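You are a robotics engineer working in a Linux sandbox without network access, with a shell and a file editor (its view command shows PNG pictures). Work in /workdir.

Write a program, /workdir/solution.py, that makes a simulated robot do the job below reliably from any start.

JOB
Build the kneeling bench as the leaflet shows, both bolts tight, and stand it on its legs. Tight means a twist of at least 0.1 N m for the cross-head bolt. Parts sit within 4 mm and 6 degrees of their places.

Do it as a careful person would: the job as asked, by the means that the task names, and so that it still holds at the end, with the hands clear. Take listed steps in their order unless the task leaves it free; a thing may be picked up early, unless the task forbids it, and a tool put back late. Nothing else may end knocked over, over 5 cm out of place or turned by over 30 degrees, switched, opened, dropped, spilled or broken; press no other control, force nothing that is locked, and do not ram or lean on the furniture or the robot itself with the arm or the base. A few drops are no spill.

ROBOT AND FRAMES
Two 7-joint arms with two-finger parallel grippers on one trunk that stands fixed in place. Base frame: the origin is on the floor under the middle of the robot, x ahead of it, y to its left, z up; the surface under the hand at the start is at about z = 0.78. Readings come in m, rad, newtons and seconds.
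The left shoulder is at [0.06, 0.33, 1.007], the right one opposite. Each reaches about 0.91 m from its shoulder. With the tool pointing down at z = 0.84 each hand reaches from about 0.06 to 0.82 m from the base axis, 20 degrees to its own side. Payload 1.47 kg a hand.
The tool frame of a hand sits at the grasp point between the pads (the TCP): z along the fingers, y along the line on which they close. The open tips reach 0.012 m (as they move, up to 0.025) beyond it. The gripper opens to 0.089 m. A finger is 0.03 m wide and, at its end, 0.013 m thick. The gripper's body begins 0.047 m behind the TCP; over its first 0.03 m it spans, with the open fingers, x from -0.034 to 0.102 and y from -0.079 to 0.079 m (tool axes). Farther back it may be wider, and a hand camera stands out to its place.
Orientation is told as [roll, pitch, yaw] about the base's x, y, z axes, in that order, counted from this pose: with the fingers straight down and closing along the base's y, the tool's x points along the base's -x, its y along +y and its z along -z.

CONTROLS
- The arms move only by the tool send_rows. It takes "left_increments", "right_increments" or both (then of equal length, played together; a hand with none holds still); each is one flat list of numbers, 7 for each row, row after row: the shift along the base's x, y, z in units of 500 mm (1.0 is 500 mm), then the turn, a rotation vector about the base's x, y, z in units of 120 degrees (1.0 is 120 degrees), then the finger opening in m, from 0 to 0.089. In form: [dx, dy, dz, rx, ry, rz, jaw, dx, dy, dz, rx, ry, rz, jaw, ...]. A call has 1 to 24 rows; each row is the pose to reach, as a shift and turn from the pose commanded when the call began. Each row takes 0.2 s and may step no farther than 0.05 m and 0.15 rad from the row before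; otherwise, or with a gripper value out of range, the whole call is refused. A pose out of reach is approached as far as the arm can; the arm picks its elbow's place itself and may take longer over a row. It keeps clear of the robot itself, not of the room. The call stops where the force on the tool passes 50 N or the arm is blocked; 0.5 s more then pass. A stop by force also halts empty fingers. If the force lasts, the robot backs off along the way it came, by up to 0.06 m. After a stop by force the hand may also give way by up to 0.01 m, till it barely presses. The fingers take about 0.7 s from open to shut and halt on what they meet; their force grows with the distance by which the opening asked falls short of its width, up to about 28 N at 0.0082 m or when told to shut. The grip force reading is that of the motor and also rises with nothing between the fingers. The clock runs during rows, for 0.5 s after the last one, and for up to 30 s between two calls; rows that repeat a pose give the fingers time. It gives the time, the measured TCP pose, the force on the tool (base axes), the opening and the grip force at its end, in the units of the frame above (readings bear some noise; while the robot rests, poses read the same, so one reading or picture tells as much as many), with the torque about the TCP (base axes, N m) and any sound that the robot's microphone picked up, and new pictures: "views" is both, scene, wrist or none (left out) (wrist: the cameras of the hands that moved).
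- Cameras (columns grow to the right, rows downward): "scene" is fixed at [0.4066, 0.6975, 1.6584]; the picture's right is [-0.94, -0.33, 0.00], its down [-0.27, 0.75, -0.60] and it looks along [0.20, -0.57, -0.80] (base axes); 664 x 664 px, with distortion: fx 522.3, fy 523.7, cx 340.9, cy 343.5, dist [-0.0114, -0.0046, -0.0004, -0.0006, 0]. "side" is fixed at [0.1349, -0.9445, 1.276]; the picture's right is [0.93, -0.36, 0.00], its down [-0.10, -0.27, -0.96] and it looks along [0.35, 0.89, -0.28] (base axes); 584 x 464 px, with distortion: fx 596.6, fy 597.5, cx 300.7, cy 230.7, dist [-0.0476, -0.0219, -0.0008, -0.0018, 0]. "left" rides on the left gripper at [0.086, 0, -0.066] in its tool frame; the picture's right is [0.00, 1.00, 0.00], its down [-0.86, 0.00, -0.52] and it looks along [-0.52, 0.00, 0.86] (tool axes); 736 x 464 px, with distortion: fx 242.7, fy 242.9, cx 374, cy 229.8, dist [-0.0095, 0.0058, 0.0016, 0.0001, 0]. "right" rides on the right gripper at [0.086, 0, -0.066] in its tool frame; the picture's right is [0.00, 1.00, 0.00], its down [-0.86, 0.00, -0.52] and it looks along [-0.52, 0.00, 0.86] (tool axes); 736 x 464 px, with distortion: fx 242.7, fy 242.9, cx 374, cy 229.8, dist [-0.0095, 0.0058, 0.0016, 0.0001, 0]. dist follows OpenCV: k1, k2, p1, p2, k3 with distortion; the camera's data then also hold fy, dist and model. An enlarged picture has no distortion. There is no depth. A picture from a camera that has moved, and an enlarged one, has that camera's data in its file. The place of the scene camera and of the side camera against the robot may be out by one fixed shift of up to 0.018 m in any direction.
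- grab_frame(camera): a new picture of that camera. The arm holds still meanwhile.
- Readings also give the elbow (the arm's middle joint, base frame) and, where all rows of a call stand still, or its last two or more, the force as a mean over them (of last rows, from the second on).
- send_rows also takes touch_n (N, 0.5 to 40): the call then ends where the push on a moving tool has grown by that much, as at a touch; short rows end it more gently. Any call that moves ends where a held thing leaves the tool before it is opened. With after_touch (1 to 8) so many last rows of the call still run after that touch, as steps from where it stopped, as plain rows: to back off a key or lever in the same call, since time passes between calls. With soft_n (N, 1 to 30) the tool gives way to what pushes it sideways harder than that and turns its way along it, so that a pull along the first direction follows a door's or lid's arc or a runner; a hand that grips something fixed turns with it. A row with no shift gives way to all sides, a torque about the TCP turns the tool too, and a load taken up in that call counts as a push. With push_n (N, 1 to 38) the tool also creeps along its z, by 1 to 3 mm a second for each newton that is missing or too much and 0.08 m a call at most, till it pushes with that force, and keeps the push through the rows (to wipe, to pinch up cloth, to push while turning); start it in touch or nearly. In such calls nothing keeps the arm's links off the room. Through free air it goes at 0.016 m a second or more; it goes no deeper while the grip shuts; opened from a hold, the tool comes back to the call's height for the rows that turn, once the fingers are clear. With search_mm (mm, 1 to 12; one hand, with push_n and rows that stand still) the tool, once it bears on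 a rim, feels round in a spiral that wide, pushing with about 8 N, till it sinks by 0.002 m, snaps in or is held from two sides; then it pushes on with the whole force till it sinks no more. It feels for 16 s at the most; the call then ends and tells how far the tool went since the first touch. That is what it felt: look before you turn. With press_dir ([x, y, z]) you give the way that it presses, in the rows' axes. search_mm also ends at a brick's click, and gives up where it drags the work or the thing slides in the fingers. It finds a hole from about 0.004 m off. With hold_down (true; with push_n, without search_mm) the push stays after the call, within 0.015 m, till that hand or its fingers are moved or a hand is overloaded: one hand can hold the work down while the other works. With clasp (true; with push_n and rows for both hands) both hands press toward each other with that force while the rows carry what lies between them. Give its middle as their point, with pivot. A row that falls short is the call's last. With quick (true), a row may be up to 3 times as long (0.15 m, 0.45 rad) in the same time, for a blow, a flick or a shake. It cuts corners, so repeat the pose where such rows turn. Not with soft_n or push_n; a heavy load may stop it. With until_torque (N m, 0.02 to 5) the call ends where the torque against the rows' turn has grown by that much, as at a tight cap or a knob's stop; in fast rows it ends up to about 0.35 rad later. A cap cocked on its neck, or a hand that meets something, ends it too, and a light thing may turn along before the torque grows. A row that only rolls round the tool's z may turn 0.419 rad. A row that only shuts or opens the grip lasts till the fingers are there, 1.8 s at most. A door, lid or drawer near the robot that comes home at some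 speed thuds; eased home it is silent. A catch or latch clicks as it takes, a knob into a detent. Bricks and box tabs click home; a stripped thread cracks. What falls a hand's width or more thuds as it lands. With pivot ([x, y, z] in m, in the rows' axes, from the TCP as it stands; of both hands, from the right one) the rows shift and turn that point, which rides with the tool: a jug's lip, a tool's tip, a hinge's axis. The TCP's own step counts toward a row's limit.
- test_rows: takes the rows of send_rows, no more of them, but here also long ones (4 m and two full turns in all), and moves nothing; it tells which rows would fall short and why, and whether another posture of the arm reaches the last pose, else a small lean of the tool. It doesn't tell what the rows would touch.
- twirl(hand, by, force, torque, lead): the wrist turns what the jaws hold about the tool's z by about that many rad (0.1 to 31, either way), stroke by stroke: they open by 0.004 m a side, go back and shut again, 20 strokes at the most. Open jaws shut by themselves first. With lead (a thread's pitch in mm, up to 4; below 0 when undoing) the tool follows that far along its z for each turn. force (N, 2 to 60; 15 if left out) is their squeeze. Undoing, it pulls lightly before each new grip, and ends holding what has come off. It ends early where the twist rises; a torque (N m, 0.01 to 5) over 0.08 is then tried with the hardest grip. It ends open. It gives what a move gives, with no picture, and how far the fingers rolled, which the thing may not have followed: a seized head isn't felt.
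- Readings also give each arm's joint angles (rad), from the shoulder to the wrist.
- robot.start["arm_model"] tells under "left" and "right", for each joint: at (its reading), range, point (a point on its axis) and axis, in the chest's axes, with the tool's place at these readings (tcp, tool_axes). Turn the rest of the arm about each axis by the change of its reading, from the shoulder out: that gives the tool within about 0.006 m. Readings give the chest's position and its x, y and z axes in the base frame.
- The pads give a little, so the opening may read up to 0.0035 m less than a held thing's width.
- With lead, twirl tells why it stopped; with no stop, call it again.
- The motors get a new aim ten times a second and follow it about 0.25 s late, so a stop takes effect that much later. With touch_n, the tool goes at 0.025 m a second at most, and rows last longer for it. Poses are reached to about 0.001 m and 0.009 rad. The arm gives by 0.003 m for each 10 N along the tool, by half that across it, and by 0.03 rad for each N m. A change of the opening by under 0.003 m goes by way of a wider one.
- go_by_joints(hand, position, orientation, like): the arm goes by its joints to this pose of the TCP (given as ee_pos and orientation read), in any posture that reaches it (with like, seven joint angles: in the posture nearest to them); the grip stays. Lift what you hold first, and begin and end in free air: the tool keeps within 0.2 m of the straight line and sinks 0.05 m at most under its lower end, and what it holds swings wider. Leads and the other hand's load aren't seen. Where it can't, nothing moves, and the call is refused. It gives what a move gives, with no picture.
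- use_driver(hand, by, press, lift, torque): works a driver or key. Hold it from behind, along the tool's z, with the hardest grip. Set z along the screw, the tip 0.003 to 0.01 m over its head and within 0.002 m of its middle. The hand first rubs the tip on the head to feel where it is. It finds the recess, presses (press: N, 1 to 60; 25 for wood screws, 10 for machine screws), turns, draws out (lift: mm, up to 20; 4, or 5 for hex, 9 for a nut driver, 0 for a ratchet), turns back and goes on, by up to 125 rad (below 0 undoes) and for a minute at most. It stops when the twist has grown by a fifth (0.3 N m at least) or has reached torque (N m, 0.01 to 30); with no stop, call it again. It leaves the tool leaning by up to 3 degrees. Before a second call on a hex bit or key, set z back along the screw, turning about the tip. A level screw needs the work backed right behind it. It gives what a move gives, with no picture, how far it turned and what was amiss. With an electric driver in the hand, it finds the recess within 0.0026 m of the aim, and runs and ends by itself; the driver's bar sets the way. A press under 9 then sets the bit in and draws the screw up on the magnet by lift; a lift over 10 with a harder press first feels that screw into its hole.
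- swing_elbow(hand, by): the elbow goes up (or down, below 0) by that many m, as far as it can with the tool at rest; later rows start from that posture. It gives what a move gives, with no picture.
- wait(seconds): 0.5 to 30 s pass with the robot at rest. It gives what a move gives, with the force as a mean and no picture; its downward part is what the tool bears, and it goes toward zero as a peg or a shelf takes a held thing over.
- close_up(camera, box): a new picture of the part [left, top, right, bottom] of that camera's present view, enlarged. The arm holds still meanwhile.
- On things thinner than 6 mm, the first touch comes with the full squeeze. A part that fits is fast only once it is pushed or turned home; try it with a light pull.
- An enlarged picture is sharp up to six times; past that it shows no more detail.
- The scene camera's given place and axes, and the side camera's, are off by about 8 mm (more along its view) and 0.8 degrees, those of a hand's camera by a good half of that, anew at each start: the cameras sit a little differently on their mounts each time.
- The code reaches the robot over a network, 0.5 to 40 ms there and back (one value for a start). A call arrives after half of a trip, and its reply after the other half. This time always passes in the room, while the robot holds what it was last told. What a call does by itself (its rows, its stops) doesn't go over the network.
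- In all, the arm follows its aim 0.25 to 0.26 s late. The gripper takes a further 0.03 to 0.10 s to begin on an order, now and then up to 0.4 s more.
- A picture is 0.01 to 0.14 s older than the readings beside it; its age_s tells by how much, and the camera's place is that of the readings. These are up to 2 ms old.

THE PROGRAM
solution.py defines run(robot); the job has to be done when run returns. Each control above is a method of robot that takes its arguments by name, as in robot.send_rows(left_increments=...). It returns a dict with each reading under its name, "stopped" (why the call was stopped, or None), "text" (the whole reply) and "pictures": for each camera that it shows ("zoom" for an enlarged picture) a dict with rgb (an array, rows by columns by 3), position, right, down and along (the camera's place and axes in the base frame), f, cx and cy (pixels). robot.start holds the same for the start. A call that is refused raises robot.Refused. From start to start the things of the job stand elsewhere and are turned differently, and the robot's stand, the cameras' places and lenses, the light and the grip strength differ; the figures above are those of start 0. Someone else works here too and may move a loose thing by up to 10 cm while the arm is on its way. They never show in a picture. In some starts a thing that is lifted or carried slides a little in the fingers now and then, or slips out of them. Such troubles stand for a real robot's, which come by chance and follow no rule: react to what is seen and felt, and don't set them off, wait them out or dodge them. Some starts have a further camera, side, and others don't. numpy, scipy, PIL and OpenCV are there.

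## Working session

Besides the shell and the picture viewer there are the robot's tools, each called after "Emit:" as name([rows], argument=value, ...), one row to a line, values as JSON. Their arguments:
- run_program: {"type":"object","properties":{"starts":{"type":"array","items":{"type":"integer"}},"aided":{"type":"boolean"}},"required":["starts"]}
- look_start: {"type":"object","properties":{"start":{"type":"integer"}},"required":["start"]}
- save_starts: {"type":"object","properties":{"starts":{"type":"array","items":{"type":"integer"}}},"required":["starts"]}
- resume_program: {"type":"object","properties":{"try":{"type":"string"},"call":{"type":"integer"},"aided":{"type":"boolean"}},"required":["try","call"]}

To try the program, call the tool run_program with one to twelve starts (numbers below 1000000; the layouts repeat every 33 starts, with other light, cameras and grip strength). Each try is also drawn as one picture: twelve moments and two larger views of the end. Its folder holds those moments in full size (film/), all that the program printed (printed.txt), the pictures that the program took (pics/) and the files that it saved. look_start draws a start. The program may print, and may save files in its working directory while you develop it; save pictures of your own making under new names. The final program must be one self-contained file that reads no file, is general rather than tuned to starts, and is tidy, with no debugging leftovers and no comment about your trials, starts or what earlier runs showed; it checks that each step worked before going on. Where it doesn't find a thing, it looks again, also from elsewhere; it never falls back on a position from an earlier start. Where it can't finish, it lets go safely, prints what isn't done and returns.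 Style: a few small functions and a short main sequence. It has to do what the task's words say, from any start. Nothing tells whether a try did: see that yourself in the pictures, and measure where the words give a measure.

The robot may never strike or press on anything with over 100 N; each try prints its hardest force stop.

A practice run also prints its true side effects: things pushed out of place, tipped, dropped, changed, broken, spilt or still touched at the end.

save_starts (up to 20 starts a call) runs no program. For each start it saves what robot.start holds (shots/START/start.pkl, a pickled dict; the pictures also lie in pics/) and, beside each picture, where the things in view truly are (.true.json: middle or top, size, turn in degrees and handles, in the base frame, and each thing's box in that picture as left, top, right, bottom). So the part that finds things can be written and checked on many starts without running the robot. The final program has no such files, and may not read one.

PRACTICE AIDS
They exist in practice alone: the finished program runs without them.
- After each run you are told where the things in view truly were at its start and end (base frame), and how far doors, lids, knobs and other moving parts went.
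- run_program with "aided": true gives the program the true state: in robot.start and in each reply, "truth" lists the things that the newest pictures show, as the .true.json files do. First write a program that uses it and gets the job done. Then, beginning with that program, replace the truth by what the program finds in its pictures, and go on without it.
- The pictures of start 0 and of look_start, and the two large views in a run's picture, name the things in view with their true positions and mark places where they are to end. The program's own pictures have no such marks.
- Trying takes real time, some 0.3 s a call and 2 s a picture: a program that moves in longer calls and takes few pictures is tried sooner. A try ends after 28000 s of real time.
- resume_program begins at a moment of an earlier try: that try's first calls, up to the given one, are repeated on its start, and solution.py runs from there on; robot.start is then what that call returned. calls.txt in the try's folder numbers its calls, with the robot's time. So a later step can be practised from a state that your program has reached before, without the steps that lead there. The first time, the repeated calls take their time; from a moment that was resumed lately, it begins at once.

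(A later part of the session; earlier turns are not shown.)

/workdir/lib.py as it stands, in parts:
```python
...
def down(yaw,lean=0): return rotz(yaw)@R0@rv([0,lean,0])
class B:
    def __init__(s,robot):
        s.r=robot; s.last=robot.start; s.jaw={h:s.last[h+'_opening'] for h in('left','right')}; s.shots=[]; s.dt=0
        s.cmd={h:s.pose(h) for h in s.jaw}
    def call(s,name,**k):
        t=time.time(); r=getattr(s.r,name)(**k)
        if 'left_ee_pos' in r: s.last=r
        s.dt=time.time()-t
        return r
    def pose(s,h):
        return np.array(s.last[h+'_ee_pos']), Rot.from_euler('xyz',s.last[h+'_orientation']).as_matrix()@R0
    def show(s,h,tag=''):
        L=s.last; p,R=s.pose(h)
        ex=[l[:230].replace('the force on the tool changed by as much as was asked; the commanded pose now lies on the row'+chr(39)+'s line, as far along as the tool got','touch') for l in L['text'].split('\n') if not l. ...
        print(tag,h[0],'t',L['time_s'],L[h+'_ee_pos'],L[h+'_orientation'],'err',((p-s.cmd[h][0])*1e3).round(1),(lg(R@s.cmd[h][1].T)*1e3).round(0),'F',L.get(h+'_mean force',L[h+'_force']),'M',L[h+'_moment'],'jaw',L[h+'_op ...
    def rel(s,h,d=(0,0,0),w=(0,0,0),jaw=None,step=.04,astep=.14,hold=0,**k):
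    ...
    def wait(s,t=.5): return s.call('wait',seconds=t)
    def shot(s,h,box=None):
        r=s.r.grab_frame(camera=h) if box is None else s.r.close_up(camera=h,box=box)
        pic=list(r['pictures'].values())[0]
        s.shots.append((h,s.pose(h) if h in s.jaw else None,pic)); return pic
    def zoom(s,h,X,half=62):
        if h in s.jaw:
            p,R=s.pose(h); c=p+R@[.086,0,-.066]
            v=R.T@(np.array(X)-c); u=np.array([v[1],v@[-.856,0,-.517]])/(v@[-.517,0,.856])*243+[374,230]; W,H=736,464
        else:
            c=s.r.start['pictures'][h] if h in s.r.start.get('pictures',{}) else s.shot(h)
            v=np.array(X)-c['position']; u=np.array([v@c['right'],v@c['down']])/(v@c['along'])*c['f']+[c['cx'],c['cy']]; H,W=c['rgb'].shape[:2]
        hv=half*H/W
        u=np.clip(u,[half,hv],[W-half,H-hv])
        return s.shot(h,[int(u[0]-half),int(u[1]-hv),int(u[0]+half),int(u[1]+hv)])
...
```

```bash
cd /workdir; ls -la --time-style=full-iso runs/007_start*/solution.py runs/007_start*/film.png | awk '{print $7,$9}' | cut -c1-8,19- | sort | tr '\n' ' '; mkdir -p src; cat > src/a_core.py <<'EOF'
"""Builds the kneeling bench: legs, locking bar and two bolts, then stands it on its legs."""
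import itertools

import cv2
import numpy as np
from scipy import ndimage
from scipy.optimize import least_squares
from scipy.spatial.transform import Rotation

# The robot (m, rad). Tool axes: z along the fingers, y along their closing, x toward the camera.
TABLE = 0.78
TRAVEL = 1.07
OPEN = 0.089
UP = np.array([0.0, 0.0, 1.0])
DOWNWARD = np.diag([-1.0, 1.0, -1.0])
MOUNT = np.array([0.0864, 0.0, -0.0661])
SHOULDER = {"left": np.array([0.06, 0.33, 1.007]), "right": np.array([0.06, -0.33, 1.007])}
ARM_REACH, WRIST_LENGTH, WRIST_OFFSET = 0.649, 0.247, 0.076


class Trouble(Exception):
    """A step did not work out."""


# ---------------------------------------------------------------- geometry

def turn(vector):
    return Rotation.from_rotvec(vector).as_matrix()


def turn_vector(matrix):
    return Rotation.from_matrix(matrix).as_rotvec()


def unit(vector):
    return np.asarray(vector, float) / np.linalg.norm(vector)


def wrap(angle):
    return (angle + np.pi) % (2 * np.pi) - np.pi


def heading(vector):
    return np.arctan2(vector[1], vector[0])


def level(vector):
    return np.array([vector[0], vector[1], 0.0])


def at_height(point, z):
    return np.array([point[0], point[1], z])


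class Pose:
    """A rigid frame; pose @ pose chains frames and pose @ points maps points out of it."""

    def __init__(self, p=(0, 0, 0), R=np.eye(3)):
        self.p, self.R = np.array(p, float), np.array(R, float)

    def __matmul__(self, other):
        if isinstance(other, Pose):
            return Pose(self @ other.p, self.R @ other.R)
        return np.asarray(other, float) @ self.R.T + self.p

    def __add__(self, shift):
        return Pose(self.p + shift, self.R)

    x = property(lambda self: self.R[:, 0])
    y = property(lambda self: self.R[:, 1])
    z = property(lambda self: self.R[:, 2])
    inv = property(lambda self: Pose(-self.p @ self.R, self.R.T))

    def at_height(self, z):
        return Pose(at_height(self.p, z), self.R)

    def turned(self, vector, pivot):
        R = turn(vector)
        return Pose(pivot + R @ (self.p - pivot), R @ self.R)


def flat(point, yaw=0.0):
    return Pose(point, turn(UP * yaw))


def tool_down(point, yaw, lean=0.0):
    """Fingers down with the camera toward yaw; lean tips the fingers toward the camera's side."""
    return Pose(point, turn(UP * (yaw + np.pi)) @ DOWNWARD @ turn([0, lean, 0]))


def tool_yaw(pose):
    """The camera's side of the tool, once the tool is swung straight down."""
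    axis = np.cross(pose.z, -UP)
    swing = axis / max(np.linalg.norm(axis), 1e-9) * np.arccos(np.clip(-pose.z[2], -1, 1))
    return heading(turn(swing) @ pose.x)


# ---------------------------------------------------------------- pictures

class View:
    """A picture and its camera."""

    def __init__(self, picture, shift=np.zeros(3), fix=np.zeros(6)):
        self.rgb = picture.get("rgb")
        axes = np.array([picture["right"], picture["down"], picture["along"]]).T
        self.mounted = Pose(picture["position"] - shift, Rotation.from_matrix(axes).as_matrix())
        self.f = np.array([picture["f"], picture.get("fy", picture["f"])])
        self.centre = np.array([picture["cx"], picture["cy"]])
        self.dist = picture.get("dist", np.zeros(5))
        self.size = np.array(self.rgb.shape[1::-1])
        self.adjust(fix)

    def adjust(self, fix):
        self.camera = self.mounted @ Pose(fix[:3], turn(fix[3:]))

    def pixels(self, points):
        local = (np.asarray(points) - self.camera.p) @ self.camera.R
        n = np.clip(local[..., :2] / np.maximum(local[..., 2:], 1e-4), -2.5, 2.5)
        k1, k2, p1, p2, k3 = self.dist
        a, b = n[..., 0], n[..., 1]
        r2 = np.minimum(a * a + b * b, 4.0)
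        skew = np.stack([2 * p1 * a * b + p2 * (r2 + 2 * a * a), p1 * (r2 + 2 * b * b) + 2 * p2 * a * b], -1)
        return (n * (1 + r2 * (k1 + r2 * (k2 + r2 * k3)))[..., None] + skew) * self.f + self.centre

    def shows(self, pixels, margin=1):
        return np.all((pixels >= margin) & (pixels < self.size - 1 - margin), axis=-1)

    def sample(self, image, pixels, outside=np.nan):
        grid = pixels.astype(np.float32)
        return cv2.remap(image, grid[..., 0], grid[..., 1], cv2.INTER_LINEAR,
                         borderMode=cv2.BORDER_CONSTANT, borderValue=(outside,) * 3)

    def plan(self, image, frame, half, step):
        """The image laid out on a frame's x-y plane (rows along x); NaN where it is not in view."""
        return self.sample(image, self.pixels(plane_grid(frame, half, step)))


def plane_grid(frame, half, step):
    xs, ys = (np.arange(-round(h / step), round(h / step) + 1) * step for h in np.broadcast_to(half, 2))
    return frame.p + xs[:, None, None] * frame.x + ys[None, :, None] * frame.y


# ---------------------------------------------------------------- arms

class Hand:
    """One arm with its gripper and camera."""

    def __init__(self, rig, side):
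        self.rig, self.robot, self.side, self.shoulder = rig, rig.robot, side, SHOULDER[side]
        self.sign = 1 if side == "left" else -1
        self.aim, self.jaw = self.pose, min(self.opening, OPEN)
        self.fix, self.shifts = np.zeros(6), []

    def read(self, name):
        return np.array(self.rig.reading[f"{self.side}_{name}"])

    opening = property(lambda self: float(self.read("opening")))
    other = property(lambda self: self.rig.hands["right" if self.side == "left" else "left"])

    @property
    def pose(self):
        return Pose(self.read("ee_pos"), Rotation.from_euler("xyz", self.read("orientation")).as_matrix() @ DOWNWARD)

    def azimuth(self, pose):
        return heading(pose.p - WRIST_LENGTH * pose.z - self.shoulder)

    def roll(self, pose):
        """About the last joint's angle at a pose: 0 with the camera on the far side."""
        return wrap(tool_yaw(pose) - self.azimuth(pose))

    def spare_reach(self, pose):
        """How far the wrist is from the nearer of its outer and inner limits."""
        arm = pose.p - WRIST_LENGTH * pose.z - self.shoulder
        along = arm @ pose.z
        across = np.linalg.norm(arm - along * pose.z) - WRIST_OFFSET
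        distance = np.hypot(along, across)
        return min(ARM_REACH - distance, distance - 0.14)

    def spin_to(self, goal):
        """The turn about the vertical to a goal that stays within the last joint's range."""
        now = self.roll(self.aim)
        joint = self.sign * self.read("joint angles")[6]
        now = joint + wrap(now - joint)
        return self.roll(goal) - now + wrap(self.azimuth(goal) - self.azimuth(self.aim))

    def path(self, goal, speed, spin=0.0, pivot=None):
        """Poses, one a row, eased in and out, from the present aim to a goal."""
        start = self.aim
        swing = turn_vector(goal.R @ (turn(UP * spin) @ start.R).T)
        arm = np.zeros(3) if pivot is None else start.inv @ pivot
        shift = goal @ arm - start @ arm
        angle = abs(spin) + np.linalg.norm(swing)
        rows = max((np.linalg.norm(shift) + angle * np.linalg.norm(arm)) / (0.2 * speed),
                   angle / min(0.13, speed), 1e-3)
        steps = np.ones(int(np.ceil(rows)))
        if len(steps) > 2:
            steps = np.r_[0.4, steps, 0.4]
        poses = []
        for part in np.cumsum(steps) / steps.sum():
            R = turn(part * swing) @ turn(UP * part * spin) @ start.R
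            poses.append(Pose(start @ arm + part * shift - R @ arm, R))
        return poses

    def rows(self, poses):
        return {f"{self.side}_increments": [
            float(value) for pose in poses for value in
            (*(pose.p - self.aim.p) / 0.5, *turn_vector(pose.R @ self.aim.R.T) / np.radians(120), self.jaw)]}

    def follow(self, poses, **options):
        """Play the poses; gives the reason if the arm stopped on the way."""
        while poses:
            count = 1
            while (count < min(24, len(poses))
                   and np.linalg.norm(turn_vector(poses[count].R @ self.aim.R.T)) < 2.9):
                count += 1
            reply = self.rig.call("send_rows", **self.rows(poses[:count]), **options)
            self.aim, poses = poses[count - 1], poses[count:]
            if reply["stopped"] or "push_n" in options or "soft_n" in options or not self.is_at(self.aim, 0.012):
                self.aim = self.pose
            if reply["stopped"]:
                return reply["stopped"]
        return None

    def is_at(self, goal, tolerance):
        pose = self.pose
        return (np.linalg.norm(pose.p - goal.p) < tolerance
                and np.linalg.norm(turn_vector(pose.R @ goal.R.T)) < 6 * tolerance)

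    def move(self, goal, speed=0.2, spin=0.0, pivot=None, **options):
        return self.follow(self.path(goal, speed, spin, pivot), **options)

    def shift(self, offset, speed=0.1, **options):
        return self.move(self.aim + offset, speed, **options)

    def settle(self, goal, tolerance=0.0009):
        """Take out what is left between the measured pose and a goal."""
        for _ in range(4):
            if self.is_at(goal, tolerance):
                break
            pose = self.pose
            self.move(Pose(self.aim.p + 0.8 * (goal.p - pose.p), goal.R @ pose.R.T @ self.aim.R), 0.05)

    def grip(self, jaw):
        self.jaw = jaw
        self.follow([self.aim])

    def force(self):
        self.rig.call("wait", seconds=0.5)
        return self.read("mean force")

    def view(self, picture):
        self.shifts.append(picture["position"] - self.pose @ MOUNT)
        return View(picture, np.median(self.shifts[-15:], axis=0), self.fix)

    def look(self, points=None, margin=0.0):
        """A picture from this hand, enlarged round the points if there are any."""
        if points is None:
            return self.view(self.robot.grab_frame(camera=self.side)["pictures"][self.side])
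        whole = View(self.rig.first_pictures[self.side])
        whole.camera = self.pose @ self.rig.mounts[self.side]
        points = np.atleast_2d(points)
        pixels = whole.pixels(points)
        pad = margin * whole.f[0] / np.linalg.norm(points - whole.camera.p, axis=1).min()
        low, high = pixels.min(0) - pad, pixels.max(0) + pad
        half = np.clip(((high - low) / whole.size).max(), 1 / 6, 0.98) * whole.size / 2
        middle = np.clip((low + high) / 2, half, whole.size - half)
        box = [int(v) for v in (*(middle - half), *(middle + half))]
        return self.view(self.robot.close_up(camera=self.side, box=box)["pictures"]["zoom"])


class Rig:
    """The robot with its latest readings."""

    def __init__(self, robot):
        self.robot, self.reading, self.first_pictures = robot, robot.start, robot.start["pictures"]
        self.hands = {side: Hand(self, side) for side in SHOULDER}
        self.mounts = {side: Pose(MOUNT, hand.pose.R.T @ View(self.first_pictures[side]).camera.R)
                       for side, hand in self.hands.items()}

    def call(self, name, **arguments):
        self.reading = getattr(self.robot, name)(**arguments)
        return self.reading

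EOF
cat > dev.py <<'EOF'
import pickle,time,glob,sys,os
import numpy as np
LOG=open('log.txt','w') if '/runs/' in os.getcwd() else sys.stdout
np.set_printoptions(precision=4,suppress=True,linewidth=200)
def log(*a): print(*a,file=LOG,flush=True)
def show(h,tag=''):
    L=h.rig.reading; s=h.side
    ex=[l[:260].replace("the force on the tool changed by as much as was asked; the commanded pose now lies on the row's line, as far along as the tool got",'touch') for l in L['text'].split('\n') if not l.startswith(('left_','right_','chest','time_s','left joints','right joints'))]
    log(tag,s[0],L['time_s'],L[s+'_ee_pos'],L[s+'_orientation'],'F',L.get(s+'_mean force',L[s+'_force']),'M',L[s+'_moment'],'jaw',L[s+'_opening'],L[s+'_grip_force'],'q',np.round(L[s+'_joint angles'],1),*ex)
def truth(rig,*names,cam='scene'):
    r=rig.robot.grab_frame(camera=cam)
    T=[t for t in r['truth'] if any(n in t['name'] for n in names)]
    log('   TRUTH',[(t['name'][-4:],t['centre'],t.get('yaw'),t.get('tilt')) for t in T]); return T
def zoom(rig,cam,X,half=60):
    c=rig.first_pictures[cam]; v=np.array(X)-c['position']; u=np.array([v@c['right'],v@c['down']])/(v@c['along'])*c['f']+[c['cx'],c['cy']]; H,W=c['rgb'].shape[:2]
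    hv=half*H/W; u=np.clip(u,[half,hv],[W-half,H-hv])
    return rig.robot.close_up(camera=cam,box=[int(u[0]-half),int(u[1]-hv),int(u[0]+half),int(u[1]+hv)])
class Resumed:
    """robot whose start has pictures, for resumed tries"""
    def __init__(s,robot):
        s._r=robot; s.start=dict(robot.start)
        if 'left_ee_pos' not in s.start: s.start=dict(robot.wait(seconds=.5))
        s.start['pictures']=dict(s.start.get('pictures',{}))
        for c in ('left','right','scene','side'):
            if c not in s.start['pictures']:
                try: s.start['pictures'][c]=robot.grab_frame(camera=c)['pictures'][c]
                except robot.Refused: pass
    def __getattr__(s,n): return getattr(s._r,n)
EOF
cat > src/b_ring.py <<'EOF'

SEAT_TOP = TABLE + 0.02
INSERTS = np.array([[-0.085, 0, 0], [0.085, 0, 0]])


def disc(radius, step, inner=0.0):
    n = int(radius / step) + 2
    r = np.hypot(*np.mgrid[-n:n + 1, -n:n + 1]) * step
    weights = np.clip((radius - r) / step + 0.5, 0, 1) * (np.clip((r - inner) / step + 0.5, 0, 1) if inner else 1)
    return (weights / weights.sum()).astype(np.float32)


def peak(score):
    """The place of a map's greatest value, to a fraction of a cell, from the map's middle."""
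    i, j = np.unravel_index(np.argmax(score[1:-1, 1:-1]), np.array(score.shape) - 2)
    fine = [0.5 * (a - c) / min(a - 2 * b + c, -1e-9) for a, b, c in (score[i:i + 3, j + 1], score[i + 1, j:j + 3])]
    return np.array([i, j]) + 1 + np.clip(fine, -1, 1) - (np.array(score.shape) - 1) / 2, score[i + 1, j + 1]


def find_insert(view, near, reach):
    """A brass ring round a dark hole, within reach of a point; gives the point and the match."""
    step = 0.0002
    patch = view.plan(view.rgb.astype(np.float32), flat(near), reach + 0.011, step)
    patch = np.nan_to_num(patch, nan=0.0)
    light = np.log(patch.sum(2) + 30)
    yellow = (patch[..., 1] - patch[..., 2]) / (patch[..., 0] + 20)
    mean = lambda image, outer, inner=0.0: cv2.filter2D(image, -1, disc(outer, step, inner))
    ring = mean(yellow, 0.0064, 0.0048) - mean(yellow, 0.0080, 0.0064)
    dark = mean(light, 0.0062, 0.0042) - mean(light, 0.0027)
    offset, match = peak(ring * np.clip(dark, 0, 0.6) / 0.6)
    return near + [*(offset * step), 0], match
EOF
cat > build.sh <<'EOF'
#!/bin/bash
cat /workdir/src/*.py > /workdir/core.py
EOF
chmod +x build.sh; ./build.sh
cat > solution.py <<'EOF'
import sys; sys.path.insert(0,'/workdir')
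from core import *
from dev import *
def calibrate(h,seat):
    obs=[]
    for roll,z in ((-2.0,1.08),(-.7,1.02),(.7,1.08),(2.0,1.0))[::h.sign]:
        c=seat.p; yaw=heading(c-h.shoulder)+roll
        g=tool_down(at_height(c,z),yaw); g=g+(-.03*g.x)
        h.move(g,spin=h.spin_to(g)); show(h,'cal')
        v=h.look(seat@INSERTS,.03)
        for k in (0,1):
            X,m=find_insert(v,seat@INSERTS[k],.015); obs.append((v,k,v.pixels(X))); log('   ',X,m)
    def res(x):
        s=flat([x[6],x[7],SEAT_TOP+x[9]],x[8]); out=[]
        for v,k,uv in obs: v.adjust(x[:6]); out+=list((v.pixels(s@INSERTS[k])-uv)/v.f*1000)
        return np.r_[out,x[9]/.002*.3,x[:3]/.004*.3,x[3:6]/.008*.3]
    r=least_squares(res,np.r_[np.zeros(6),seat.p[:2],heading(seat.x),0],x_scale=.001); x=r.x
    log('CAL',x,r.fun.round(2),np.median(h.shifts,0),np.std(h.shifts,0)); h.fix=x[:6]
    return flat([x[6],x[7],SEAT_TOP],x[8])
def park(h):
    g=tool_down([.3,h.sign*.55,1.15],h.sign*1.0); h.move(h.aim.at_height(1.12)); h.move(g,spin=h.spin_to(g)); show(h,'park')
def run(robot):
    rig=Rig(robot); L,R=rig.hands['left'],rig.hands['right']
    T=robot.start['truth']; get=lambda n:[t for t in T if t['name']==n]
    t=get('bench seat')[0]; seat=flat(at_height(t['centre'],SEAT_TOP),np.radians(t['yaw']%180))
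    park(L); s1=calibrate(R,seat); park(R); seat=calibrate(L,seat)
    legs=sorted(get('bench leg'),key=lambda t:-t['centre'][1])
    for k,t in enumerate(legs):
        c=np.array(t['centre']); yaw=np.radians((t['yaw']+180)%180-90)+(np.pi if k else 0)
        g=tool_down(at_height(c,.93),yaw); L.jaw=.04
        L.move(L.aim.at_height(1.06)); L.move(g.at_height(1.04),spin=L.spin_to(g)); L.move(g,.1); L.settle(g); L.grip(0); show(L,'leg')
        held=L.pose.inv@flat(at_height(c,.794),yaw)
        L.shift(UP*.03,.05); L.look()
        goal=flat(seat@[.16*(1-2*k),0,.004],heading(-seat.y))@held.inv
        L.move(goal.at_height(1.0),.15,spin=L.spin_to(goal)); L.look(); L.move(goal,.08); L.settle(goal); show(L,'hover'); L.look()
        L.shift(-UP*.02,.02,touch_n=8); show(L,'touch'); log('depth',(L.pose@held).p[2]-SEAT_TOP)
        L.grip(.04); L.shift(UP*.12); truth(rig,'bench')
    pickle.dump((L.fix,R.fix,seat),open('state.pkl','wb'))
EOF
```

```text
00:00:00 runs/007_start0/film.png 00:00:00 runs/007_start1/film.png 00:00:00 runs/007_start14/film.png 00:00:00 runs/007_start15/film.png 00:00:00 runs/007_start2/film.png 00:00:00 runs/007_start5/film.png 00:00:00 runs/007_start6/film.png 00:00:00 runs/007_start8/film.png 08:35:59 runs/007_start2/solution.py 08:36:02 runs/007_start0/solution.py 08:36:02 runs/007_start6/solution.py 08:36:04 runs/007_start14/solution.py 08:36:24 runs/007_start15/solution.py 08:36:26 runs/007_start8/solution.py 08:36:28 runs/007_start1/solution.py 08:36:33 runs/007_start5/solution.py 
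```

Emit:
run_program(starts=[6], aided=true)

```text
start 6: the program ran to its end; ended at 94 s after 58 calls; force stops 0; side effects: none; picture: runs/008_start6/film.png
truly, at the start (base frame, m): bench seat middle [0.366, 0.062, 0.79], turned -93.0 degrees; bench leg middle [0.576, 0.197, 0.881], turned -85.0 degrees; bench leg middle [0.582, 0.127, 0.881], turned 95.0 degrees; locking bar middle [0.634, 0.339, 0.789], turned 1.0 degrees; cross-head bolt middle [0.508, 0.0, 0.799], turned 33.0 degrees; cross-head bolt middle [0.651, 0.294, 0.799], turned 29.0 degrees; electric cross screwdriver middle [0.36, 0.415, 0.939], turned 1.0 degrees; cross screwdriver middle [0.443, 0.417, 0.881], turned 1.0 degrees; way bar (green end pushed in: it drives in; red: o middle [0.36, 0.411, 0.888], slid to 0.005 (shut -0.005, open 0.005); electric cross screwdriver shaft middle [0.359, 0.416, 0.835], turned to 0.0 degrees (shut 0.0, open 360.0); tool block middle [0.402, 0.417, 0.815], turned 1.0 degrees; leg holder middle [0.581, 0.137, 0.795], turned -85.0 degrees
truly, at the end (base frame, m): bench seat middle [0.366, 0.062, 0.79], turned -93.0 degrees; bench leg middle [0.375, 0.222, 0.875], turned -93.0 degrees; bench leg middle [0.356, -0.097, 0.875], turned -93.0 degrees; locking bar middle [0.634, 0.339, 0.789], turned 1.0 degrees; cross-head bolt middle [0.508, 0.0, 0.799], turned 33.0 degrees; cross-head bolt middle [0.651, 0.294, 0.799], turned 29.0 degrees; leg holder middle [0.581, 0.137, 0.795], turned -85.0 degrees; flaxseed eye pillow middle [0.576, -0.375, 0.792]
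truly, parts that move: way bar (green end pushed in: it drives in; red: o slides from -5 (shut) to 5 (open) mm: 5 at the start, 5 to 5 on the way, 5 at the end; electric cross screwdriver shaft turns from 0 (shut) to 360 (open) degrees: 0 at the start, 0 to 0 on the way, 0 at the end; left prop table drawer slides from 0 (shut) to 705 (open) mm: 0 at the start, 0 to 0 on the way, 0 at the end
```

```bash
cd /workdir; R=runs/$(ls runs | tail -1); cut -c1-330 $R/log.txt; tail -1 $R/calls.txt
```

```text
park l 8.7 [0.2999, 0.55, 1.1491] [0.0, 0.0, -2.14] F [-0.6, -0.4, 0.5] M [0.0, -0.02, -0.06] jaw 0.089 0.1 q [-0.2 -0.5 -0.4  2.  -0.2  1.7  0.5]
cal r 10.8 [0.396, 0.0557, 0.9997] [-0.003, 0.0, -0.234] F [-0.2, -0.5, 0.0] M [0.02, 0.0, -0.01] jaw 0.089 0.1 q [ 1.   0.1 -0.2  1.8  0.   1.2 -2.1]
    [ 0.3692 -0.0262  0.8   ] 0.20872512
    [0.3799 0.1435 0.8   ] 0.16544986
cal r 14.2 [0.3685, 0.0322, 1.0807] [0.003, 0.004, -1.534] F [-0.5, 0.0, 0.5] M [-0.01, 0.02, 0.04] jaw 0.089 0.1 q [ 1.  -0.  -0.2  1.7 -0.   1.4 -0.7]
    [ 0.3594 -0.0321  0.8   ] 0.14298135
    [0.3701 0.1376 0.8   ] 0.18599832
cal r 17.6 [0.3366, 0.0557, 1.0195] [0.0, -0.002, -2.936] F [0.1, 0.0, -0.6] M [-0.01, 0.01, 0.03] jaw 0.089 0.2 q [ 1.  -0.  -0.1  1.9  0.   1.3  0.7]
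    [ 0.3508 -0.0235  0.8   ] 0.17729706
    [0.3615 0.1463 0.8   ] 0.20016989
cal r 20.7 [0.3522, 0.0885, 1.0803] [0.002, -0.005, 2.047] F [0.2, -0.2, 0.5] M [-0.01, 0.0, 0.02] jaw 0.089 0.1 q [ 1.   0.1 -0.1  1.6  0.   1.4  2. ]
    [ 0.357  -0.0142  0.8   ] 0.1834617
    [0.3678 0.1555 0.8   ] 0.14682442
CAL [ 0.0019 -0.009  -0.0045 -0.0023 -0.0014 -0.002   0.3656  0.062   1.509  -0.0004] [-0.27 -0.12 -0.01 -0.    0.17 -0.2   0.03 -0.17  0.15  0.11  0.34  0.06 -0.27  0.11 -0.14  0.21 -0.06  0.14 -0.67 -0.34 -0.09 -0.05 -0.07] [ 0.0003 -0.0002  0.0003] [0.0002 0.0001 0.0002]
park r 26.3 [0.2982, -0.5524, 1.1502] [-0.002, 0.002, 2.138] F [0.4, -1.0, -0.9] M [0.0, -0.01, -0.02] jaw 0.089 0.0 q [ 0.7 -0.9 -0.7  1.9 -0.6  1.9  1. ]
cal l 33.5 [0.3932, 0.0739, 1.0799] [0.0, 0.0, 0.417] F [-0.7, -0.4, 0.0] M [0.03, 0.0, -0.02] jaw 0.089 0.0 q [ 0.9 -0.2 -0.3  1.9 -0.1  1.4 -2. ]
    [ 0.3612 -0.0227  0.8   ] 0.20717752
    [0.3715 0.1487 0.8   ] 0.1606155
cal l 36.7 [0.3622, 0.092, 1.0203] [0.0, -0.002, 1.724] F [0.5, -0.3, -0.5] M [0.01, 0.01, -0.01] jaw 0.089 0.0 q [ 0.8 -0.3 -0.1  2.2 -0.   1.3 -0.7]
    [ 0.3596 -0.0228  0.8   ] 0.17730406
    [0.3701 0.1489 0.8   ] 0.124904506
cal l 40.0 [0.3363, 0.0628, 1.0799] [0.0, 0.0, 3.119] F [0.4, 0.2, -0.3] M [0.01, 0.01, 0.04] jaw 0.089 0.1 q [ 0.6 -0.3  0.1  2.   0.   1.4  0.7]
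    [ 0.3598 -0.0243  0.8   ] 0.17874867
    [0.37   0.1471 0.8   ] 0.18886179
cal l 43.3 [0.358, 0.0335, 0.9995] [0.0, 0.0, -1.861] F [0.3, -0.8, 0.3] M [-0.02, -0.02, 0.0] jaw 0.089 0.0 q [ 0.5 -0.2  0.3  2.1  0.1  1.2  2. ]
    [ 0.361  -0.0251  0.8   ] 0.12942085
    [0.3715 0.1468 0.8   ] 0.18159607
CAL [-0.0012 -0.0019  0.002  -0.0008  0.0018 -0.0001  0.3658  0.0621  1.5113  0.0008] [ 0.26 -0.13  0.06  0.1  -0.15 -0.25  0.1   0.14 -0.22  0.13 -0.13 -0.12  0.1  -0.02  0.01  0.18  0.12 -0.09 -0.14  0.15 -0.03  0.07 -0.01] [ 0.001   0.0002 -0.0002] [0.0001 0.0002 0.    ]
leg l 52.2 [0.5756, 0.1973, 0.93] [0.002, 0.0, -3.058] F [0.09, 0.03, -0.13] M [0.02, -0.04, 0.06] jaw 0.018 28.0 q [ 0.3  0.2 -0.1  1.8  0.   1.1  0.3]
hover l 61.1 [0.3752, 0.2214, 0.9395] [-0.003, -0.005, 3.082] F [0.3, 0.4, -2.3] M [-0.03, -0.01, 0.01] jaw 0.018 28.5 q [ 0.3 -0.4  0.   2.5  0.   1.   0.3]
touch l 63.5 [0.375, 0.2214, 0.9241] [-0.004, -0.001, 3.082] F [0.0, 0.2, -0.8] M [0.02, -0.07, 0.03] jaw 0.018 27.8 q [ 0.3 -0.4  0.   2.6  0.   1.   0.3] stopped in row 8 (left hand): touch
depth -0.01189985165372065
   TRUTH [('seat', [0.366, 0.062, 0.79], -93.0, 0), (' leg', [0.375, 0.222, 0.875], -93.0, 0), (' leg', [0.582, 0.127, 0.881], 95.0, 0)]
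leg l 77.0 [0.582, 0.127, 0.9307] [0.003, -0.003, 0.089] F [-0.01, -0.06, 0.35] M [0.05, -0.03, -0.02] jaw 0.0182 27.8 q [ 0.5  0.3 -0.1  1.7  0.   1.1 -2.7]
hover l 87.5 [0.3555, -0.0974, 0.9408] [0.002, -0.005, 3.087] F [-0.1, 0.2, -1.8] M [0.0, 0.02, -0.01] jaw 0.0182 27.9 q [ 1.   0.2 -0.1  1.9  0.   1.1  0.9]
touch l 89.6 [0.3561, -0.0978, 0.9248] [0.002, -0.004, 3.087] F [-2.2, 1.3, 4.5] M [0.13, -0.06, -0.03] jaw 0.0182 27.6 q [ 1.   0.2 -0.1  1.9  0.   1.   0.9]
depth -0.011899863300865787
   TRUTH [('seat', [0.366, 0.062, 0.79], -93.0, 0), (' leg', [0.375, 0.222, 0.875], -93.0, 0), (' leg', [0.356, -0.097, 0.875], -93.0, 0)]
58 93.8 s grab_frame
```

```bash
cd /workdir && ls && cat build.sh && cat src/a_core.py && cat src/b_ring.py
```

```text
__pycache__
build.sh
cal0.py
cal1.py
core.py
dev.py
last.py
lay.py
lib.py
mont.py
pics
runs
shots
solution.py
src
start0
x0.npy
#!/bin/bash
cat /workdir/src/*.py > /workdir/core.py
"""Builds the kneeling bench: legs, locking bar and two bolts, then stands it on its legs."""
import itertools

import cv2
import numpy as np
from scipy import ndimage
from scipy.optimize import least_squares
from scipy.spatial.transform import Rotation

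# The robot (m, rad). Tool axes: z along the fingers, y along their closing, x toward the camera.
TABLE = 0.78
TRAVEL = 1.07
OPEN = 0.089
UP = np.array([0.0, 0.0, 1.0])
DOWNWARD = np.diag([-1.0, 1.0, -1.0])
MOUNT = np.array([0.0864, 0.0, -0.0661])
SHOULDER = {"left": np.array([0.06, 0.33, 1.007]), "right": np.array([0.06, -0.33, 1.007])}
ARM_REACH, WRIST_LENGTH, WRIST_OFFSET = 0.649, 0.247, 0.076


class Trouble(Exception):
    """A step did not work out."""


# ---------------------------------------------------------------- geometry

def turn(vector):
    return Rotation.from_rotvec(vector).as_matrix()


def turn_vector(matrix):
    return Rotation.from_matrix(matrix).as_rotvec()


def unit(vector):
    return np.asarray(vector, float) / np.linalg.norm(vector)


def wrap(angle):
    return (angle + np.pi) % (2 * np.pi) - np.pi


def heading(vector):
    return np.arctan2(vector[1], vector[0])


def level(vector):
    return np.array([vector[0], vector[1], 0.0])


def at_height(point, z):
    return np.array([point[0], point[1], z])


class Pose:
    """A rigid frame; pose @ pose chains frames and pose @ points maps points out of it."""

    def __init__(self, p=(0, 0, 0), R=np.eye(3)):
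        self.p, self.R = np.array(p, float), np.array(R, float)

    def __matmul__(self, other):
        if isinstance(other, Pose):
            return Pose(self @ other.p, self.R @ other.R)
        return np.asarray(other, float) @ self.R.T + self.p

    def __add__(self, shift):
        return Pose(self.p + shift, self.R)

    x = property(lambda self: self.R[:, 0])
    y = property(lambda self: self.R[:, 1])
    z = property(lambda self: self.R[:, 2])
    inv = property(lambda self: Pose(-self.p @ self.R, self.R.T))

    def at_height(self, z):
        return Pose(at_height(self.p, z), self.R)

    def turned(self, vector, pivot):
        R = turn(vector)
        return Pose(pivot + R @ (self.p - pivot), R @ self.R)


def flat(point, yaw=0.0):
    return Pose(point, turn(UP * yaw))


def tool_down(point, yaw, lean=0.0):
    """Fingers down with the camera toward yaw; lean tips the fingers toward the camera's side."""
    return Pose(point, turn(UP * (yaw + np.pi)) @ DOWNWARD @ turn([0, lean, 0]))


def tool_yaw(pose):
    """The camera's side of the tool, once the tool is swung straight down."""
    axis = np.cross(pose.z, -UP)
    swing = axis / max(np.linalg.norm(axis), 1e-9) * np.arccos(np.clip(-pose.z[2], -1, 1))
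    return heading(turn(swing) @ pose.x)


# ---------------------------------------------------------------- pictures

class View:
    """A picture and its camera."""

    def __init__(self, picture, shift=np.zeros(3), fix=np.zeros(6)):
        self.rgb = picture.get("rgb")
        axes = np.array([picture["right"], picture["down"], picture["along"]]).T
        self.mounted = Pose(picture["position"] - shift, Rotation.from_matrix(axes).as_matrix())
        self.f = np.array([picture["f"], picture.get("fy", picture["f"])])
        self.centre = np.array([picture["cx"], picture["cy"]])
        self.dist = picture.get("dist", np.zeros(5))
        self.size = np.array(self.rgb.shape[1::-1])
        self.adjust(fix)

    def adjust(self, fix):
        self.camera = self.mounted @ Pose(fix[:3], turn(fix[3:]))

    def pixels(self, points):
        local = (np.asarray(points) - self.camera.p) @ self.camera.R
        n = np.clip(local[..., :2] / np.maximum(local[..., 2:], 1e-4), -2.5, 2.5)
        k1, k2, p1, p2, k3 = self.dist
        a, b = n[..., 0], n[..., 1]
        r2 = np.minimum(a * a + b * b, 4.0)
        skew = np.stack([2 * p1 * a * b + p2 * (r2 + 2 * a * a), p1 * (r2 + 2 * b * b) + 2 * p2 * a * b], -1)
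        return (n * (1 + r2 * (k1 + r2 * (k2 + r2 * k3)))[..., None] + skew) * self.f + self.centre

    def shows(self, pixels, margin=1):
        return np.all((pixels >= margin) & (pixels < self.size - 1 - margin), axis=-1)

    def sample(self, image, pixels, outside=np.nan):
        grid = pixels.astype(np.float32)
        return cv2.remap(image, grid[..., 0], grid[..., 1], cv2.INTER_LINEAR,
                         borderMode=cv2.BORDER_CONSTANT, borderValue=(outside,) * 3)

    def plan(self, image, frame, half, step):
        """The image laid out on a frame's x-y plane (rows along x); NaN where it is not in view."""
        return self.sample(image, self.pixels(plane_grid(frame, half, step)))


def plane_grid(frame, half, step):
    xs, ys = (np.arange(-round(h / step), round(h / step) + 1) * step for h in np.broadcast_to(half, 2))
    return frame.p + xs[:, None, None] * frame.x + ys[None, :, None] * frame.y


# ---------------------------------------------------------------- arms

class Hand:
    """One arm with its gripper and camera."""

    def __init__(self, rig, side):
        self.rig, self.robot, self.side, self.shoulder = rig, rig.robot, side, SHOULDER[side]
        self.sign = 1 if side == "left" else -1
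        self.aim, self.jaw = self.pose, min(self.opening, OPEN)
        self.fix, self.shifts = np.zeros(6), []

    def read(self, name):
        return np.array(self.rig.reading[f"{self.side}_{name}"])

    opening = property(lambda self: float(self.read("opening")))
    other = property(lambda self: self.rig.hands["right" if self.side == "left" else "left"])

    @property
    def pose(self):
        return Pose(self.read("ee_pos"), Rotation.from_euler("xyz", self.read("orientation")).as_matrix() @ DOWNWARD)

    def azimuth(self, pose):
        return heading(pose.p - WRIST_LENGTH * pose.z - self.shoulder)

    def roll(self, pose):
        """About the last joint's angle at a pose: 0 with the camera on the far side."""
        return wrap(tool_yaw(pose) - self.azimuth(pose))

    def spare_reach(self, pose):
        """How far the wrist is from the nearer of its outer and inner limits."""
        arm = pose.p - WRIST_LENGTH * pose.z - self.shoulder
        along = arm @ pose.z
        across = np.linalg.norm(arm - along * pose.z) - WRIST_OFFSET
        distance = np.hypot(along, across)
        return min(ARM_REACH - distance, distance - 0.14)

    def spin_to(self, goal):
        """The turn about the vertical to a goal that stays within the last joint's range."""
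        now = self.roll(self.aim)
        joint = self.sign * self.read("joint angles")[6]
        now = joint + wrap(now - joint)
        return self.roll(goal) - now + wrap(self.azimuth(goal) - self.azimuth(self.aim))

    def path(self, goal, speed, spin=0.0, pivot=None):
        """Poses, one a row, eased in and out, from the present aim to a goal."""
        start = self.aim
        swing = turn_vector(goal.R @ (turn(UP * spin) @ start.R).T)
        arm = np.zeros(3) if pivot is None else start.inv @ pivot
        shift = goal @ arm - start @ arm
        angle = abs(spin) + np.linalg.norm(swing)
        rows = max((np.linalg.norm(shift) + angle * np.linalg.norm(arm)) / (0.2 * speed),
                   angle / min(0.13, speed), 1e-3)
        steps = np.ones(int(np.ceil(rows)))
        if len(steps) > 2:
            steps = np.r_[0.4, steps, 0.4]
        poses = []
        for part in np.cumsum(steps) / steps.sum():
            R = turn(part * swing) @ turn(UP * part * spin) @ start.R
            poses.append(Pose(start @ arm + part * shift - R @ arm, R))
        return poses

    def rows(self, poses):
        return {f"{self.side}_increments": [
            float(value) for pose in poses for value in
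            (*(pose.p - self.aim.p) / 0.5, *turn_vector(pose.R @ self.aim.R.T) / np.radians(120), self.jaw)]}

    def follow(self, poses, **options):
        """Play the poses; gives the reason if the arm stopped on the way."""
        while poses:
            count = 1
            while (count < min(24, len(poses))
                   and np.linalg.norm(turn_vector(poses[count].R @ self.aim.R.T)) < 2.9):
                count += 1
            reply = self.rig.call("send_rows", **self.rows(poses[:count]), **options)
            self.aim, poses = poses[count - 1], poses[count:]
            if reply["stopped"] or "push_n" in options or "soft_n" in options or not self.is_at(self.aim, 0.012):
                self.aim = self.pose
            if reply["stopped"]:
                return reply["stopped"]
        return None

    def is_at(self, goal, tolerance):
        pose = self.pose
        return (np.linalg.norm(pose.p - goal.p) < tolerance
                and np.linalg.norm(turn_vector(pose.R @ goal.R.T)) < 6 * tolerance)

    def move(self, goal, speed=0.2, spin=0.0, pivot=None, **options):
        return self.follow(self.path(goal, speed, spin, pivot), **options)

    def shift(self, offset, speed=0.1, **options):
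        return self.move(self.aim + offset, speed, **options)

    def settle(self, goal, tolerance=0.0009):
        """Take out what is left between the measured pose and a goal."""
        for _ in range(4):
            if self.is_at(goal, tolerance):
                break
            pose = self.pose
            self.move(Pose(self.aim.p + 0.8 * (goal.p - pose.p), goal.R @ pose.R.T @ self.aim.R), 0.05)

    def grip(self, jaw):
        self.jaw = jaw
        self.follow([self.aim])

    def force(self):
        self.rig.call("wait", seconds=0.5)
        return self.read("mean force")

    def view(self, picture):
        self.shifts.append(picture["position"] - self.pose @ MOUNT)
        return View(picture, np.median(self.shifts[-15:], axis=0), self.fix)

    def look(self, points=None, margin=0.0):
        """A picture from this hand, enlarged round the points if there are any."""
        if points is None:
            return self.view(self.robot.grab_frame(camera=self.side)["pictures"][self.side])
        whole = View(self.rig.first_pictures[self.side])
        whole.camera = self.pose @ self.rig.mounts[self.side]
        points = np.atleast_2d(points)
        pixels = whole.pixels(points)
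        pad = margin * whole.f[0] / np.linalg.norm(points - whole.camera.p, axis=1).min()
        low, high = pixels.min(0) - pad, pixels.max(0) + pad
        half = np.clip(((high - low) / whole.size).max(), 1 / 6, 0.98) * whole.size / 2
        middle = np.clip((low + high) / 2, half, whole.size - half)
        box = [int(v) for v in (*(middle - half), *(middle + half))]
        return self.view(self.robot.close_up(camera=self.side, box=box)["pictures"]["zoom"])


class Rig:
    """The robot with its latest readings."""

    def __init__(self, robot):
        self.robot, self.reading, self.first_pictures = robot, robot.start, robot.start["pictures"]
        self.hands = {side: Hand(self, side) for side in SHOULDER}
        self.mounts = {side: Pose(MOUNT, hand.pose.R.T @ View(self.first_pictures[side]).camera.R)
                       for side, hand in self.hands.items()}

    def call(self, name, **arguments):
        self.reading = getattr(self.robot, name)(**arguments)
        return self.reading


SEAT_TOP = TABLE + 0.02
INSERTS = np.array([[-0.085, 0, 0], [0.085, 0, 0]])


def disc(radius, step, inner=0.0):
    n = int(radius / step) + 2
    r = np.hypot(*np.mgrid[-n:n + 1, -n:n + 1]) * step
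    weights = np.clip((radius - r) / step + 0.5, 0, 1) * (np.clip((r - inner) / step + 0.5, 0, 1) if inner else 1)
    return (weights / weights.sum()).astype(np.float32)


def peak(score):
    """The place of a map's greatest value, to a fraction of a cell, from the map's middle."""
    i, j = np.unravel_index(np.argmax(score[1:-1, 1:-1]), np.array(score.shape) - 2)
    fine = [0.5 * (a - c) / min(a - 2 * b + c, -1e-9) for a, b, c in (score[i:i + 3, j + 1], score[i + 1, j:j + 3])]
    return np.array([i, j]) + 1 + np.clip(fine, -1, 1) - (np.array(score.shape) - 1) / 2, score[i + 1, j + 1]


def find_insert(view, near, reach):
    """A brass ring round a dark hole, within reach of a point; gives the point and the match."""
    step = 0.0002
    patch = view.plan(view.rgb.astype(np.float32), flat(near), reach + 0.011, step)
    patch = np.nan_to_num(patch, nan=0.0)
    light = np.log(patch.sum(2) + 30)
    yellow = (patch[..., 1] - patch[..., 2]) / (patch[..., 0] + 20)
    mean = lambda image, outer, inner=0.0: cv2.filter2D(image, -1, disc(outer, step, inner))
    ring = mean(yellow, 0.0064, 0.0048) - mean(yellow, 0.0080, 0.0064)
    dark = mean(light, 0.0062, 0.0042) - mean(light, 0.0027)
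    offset, match = peak(ring * np.clip(dark, 0, 0.6) / 0.6)
    return near + [*(offset * step), 0], match
```

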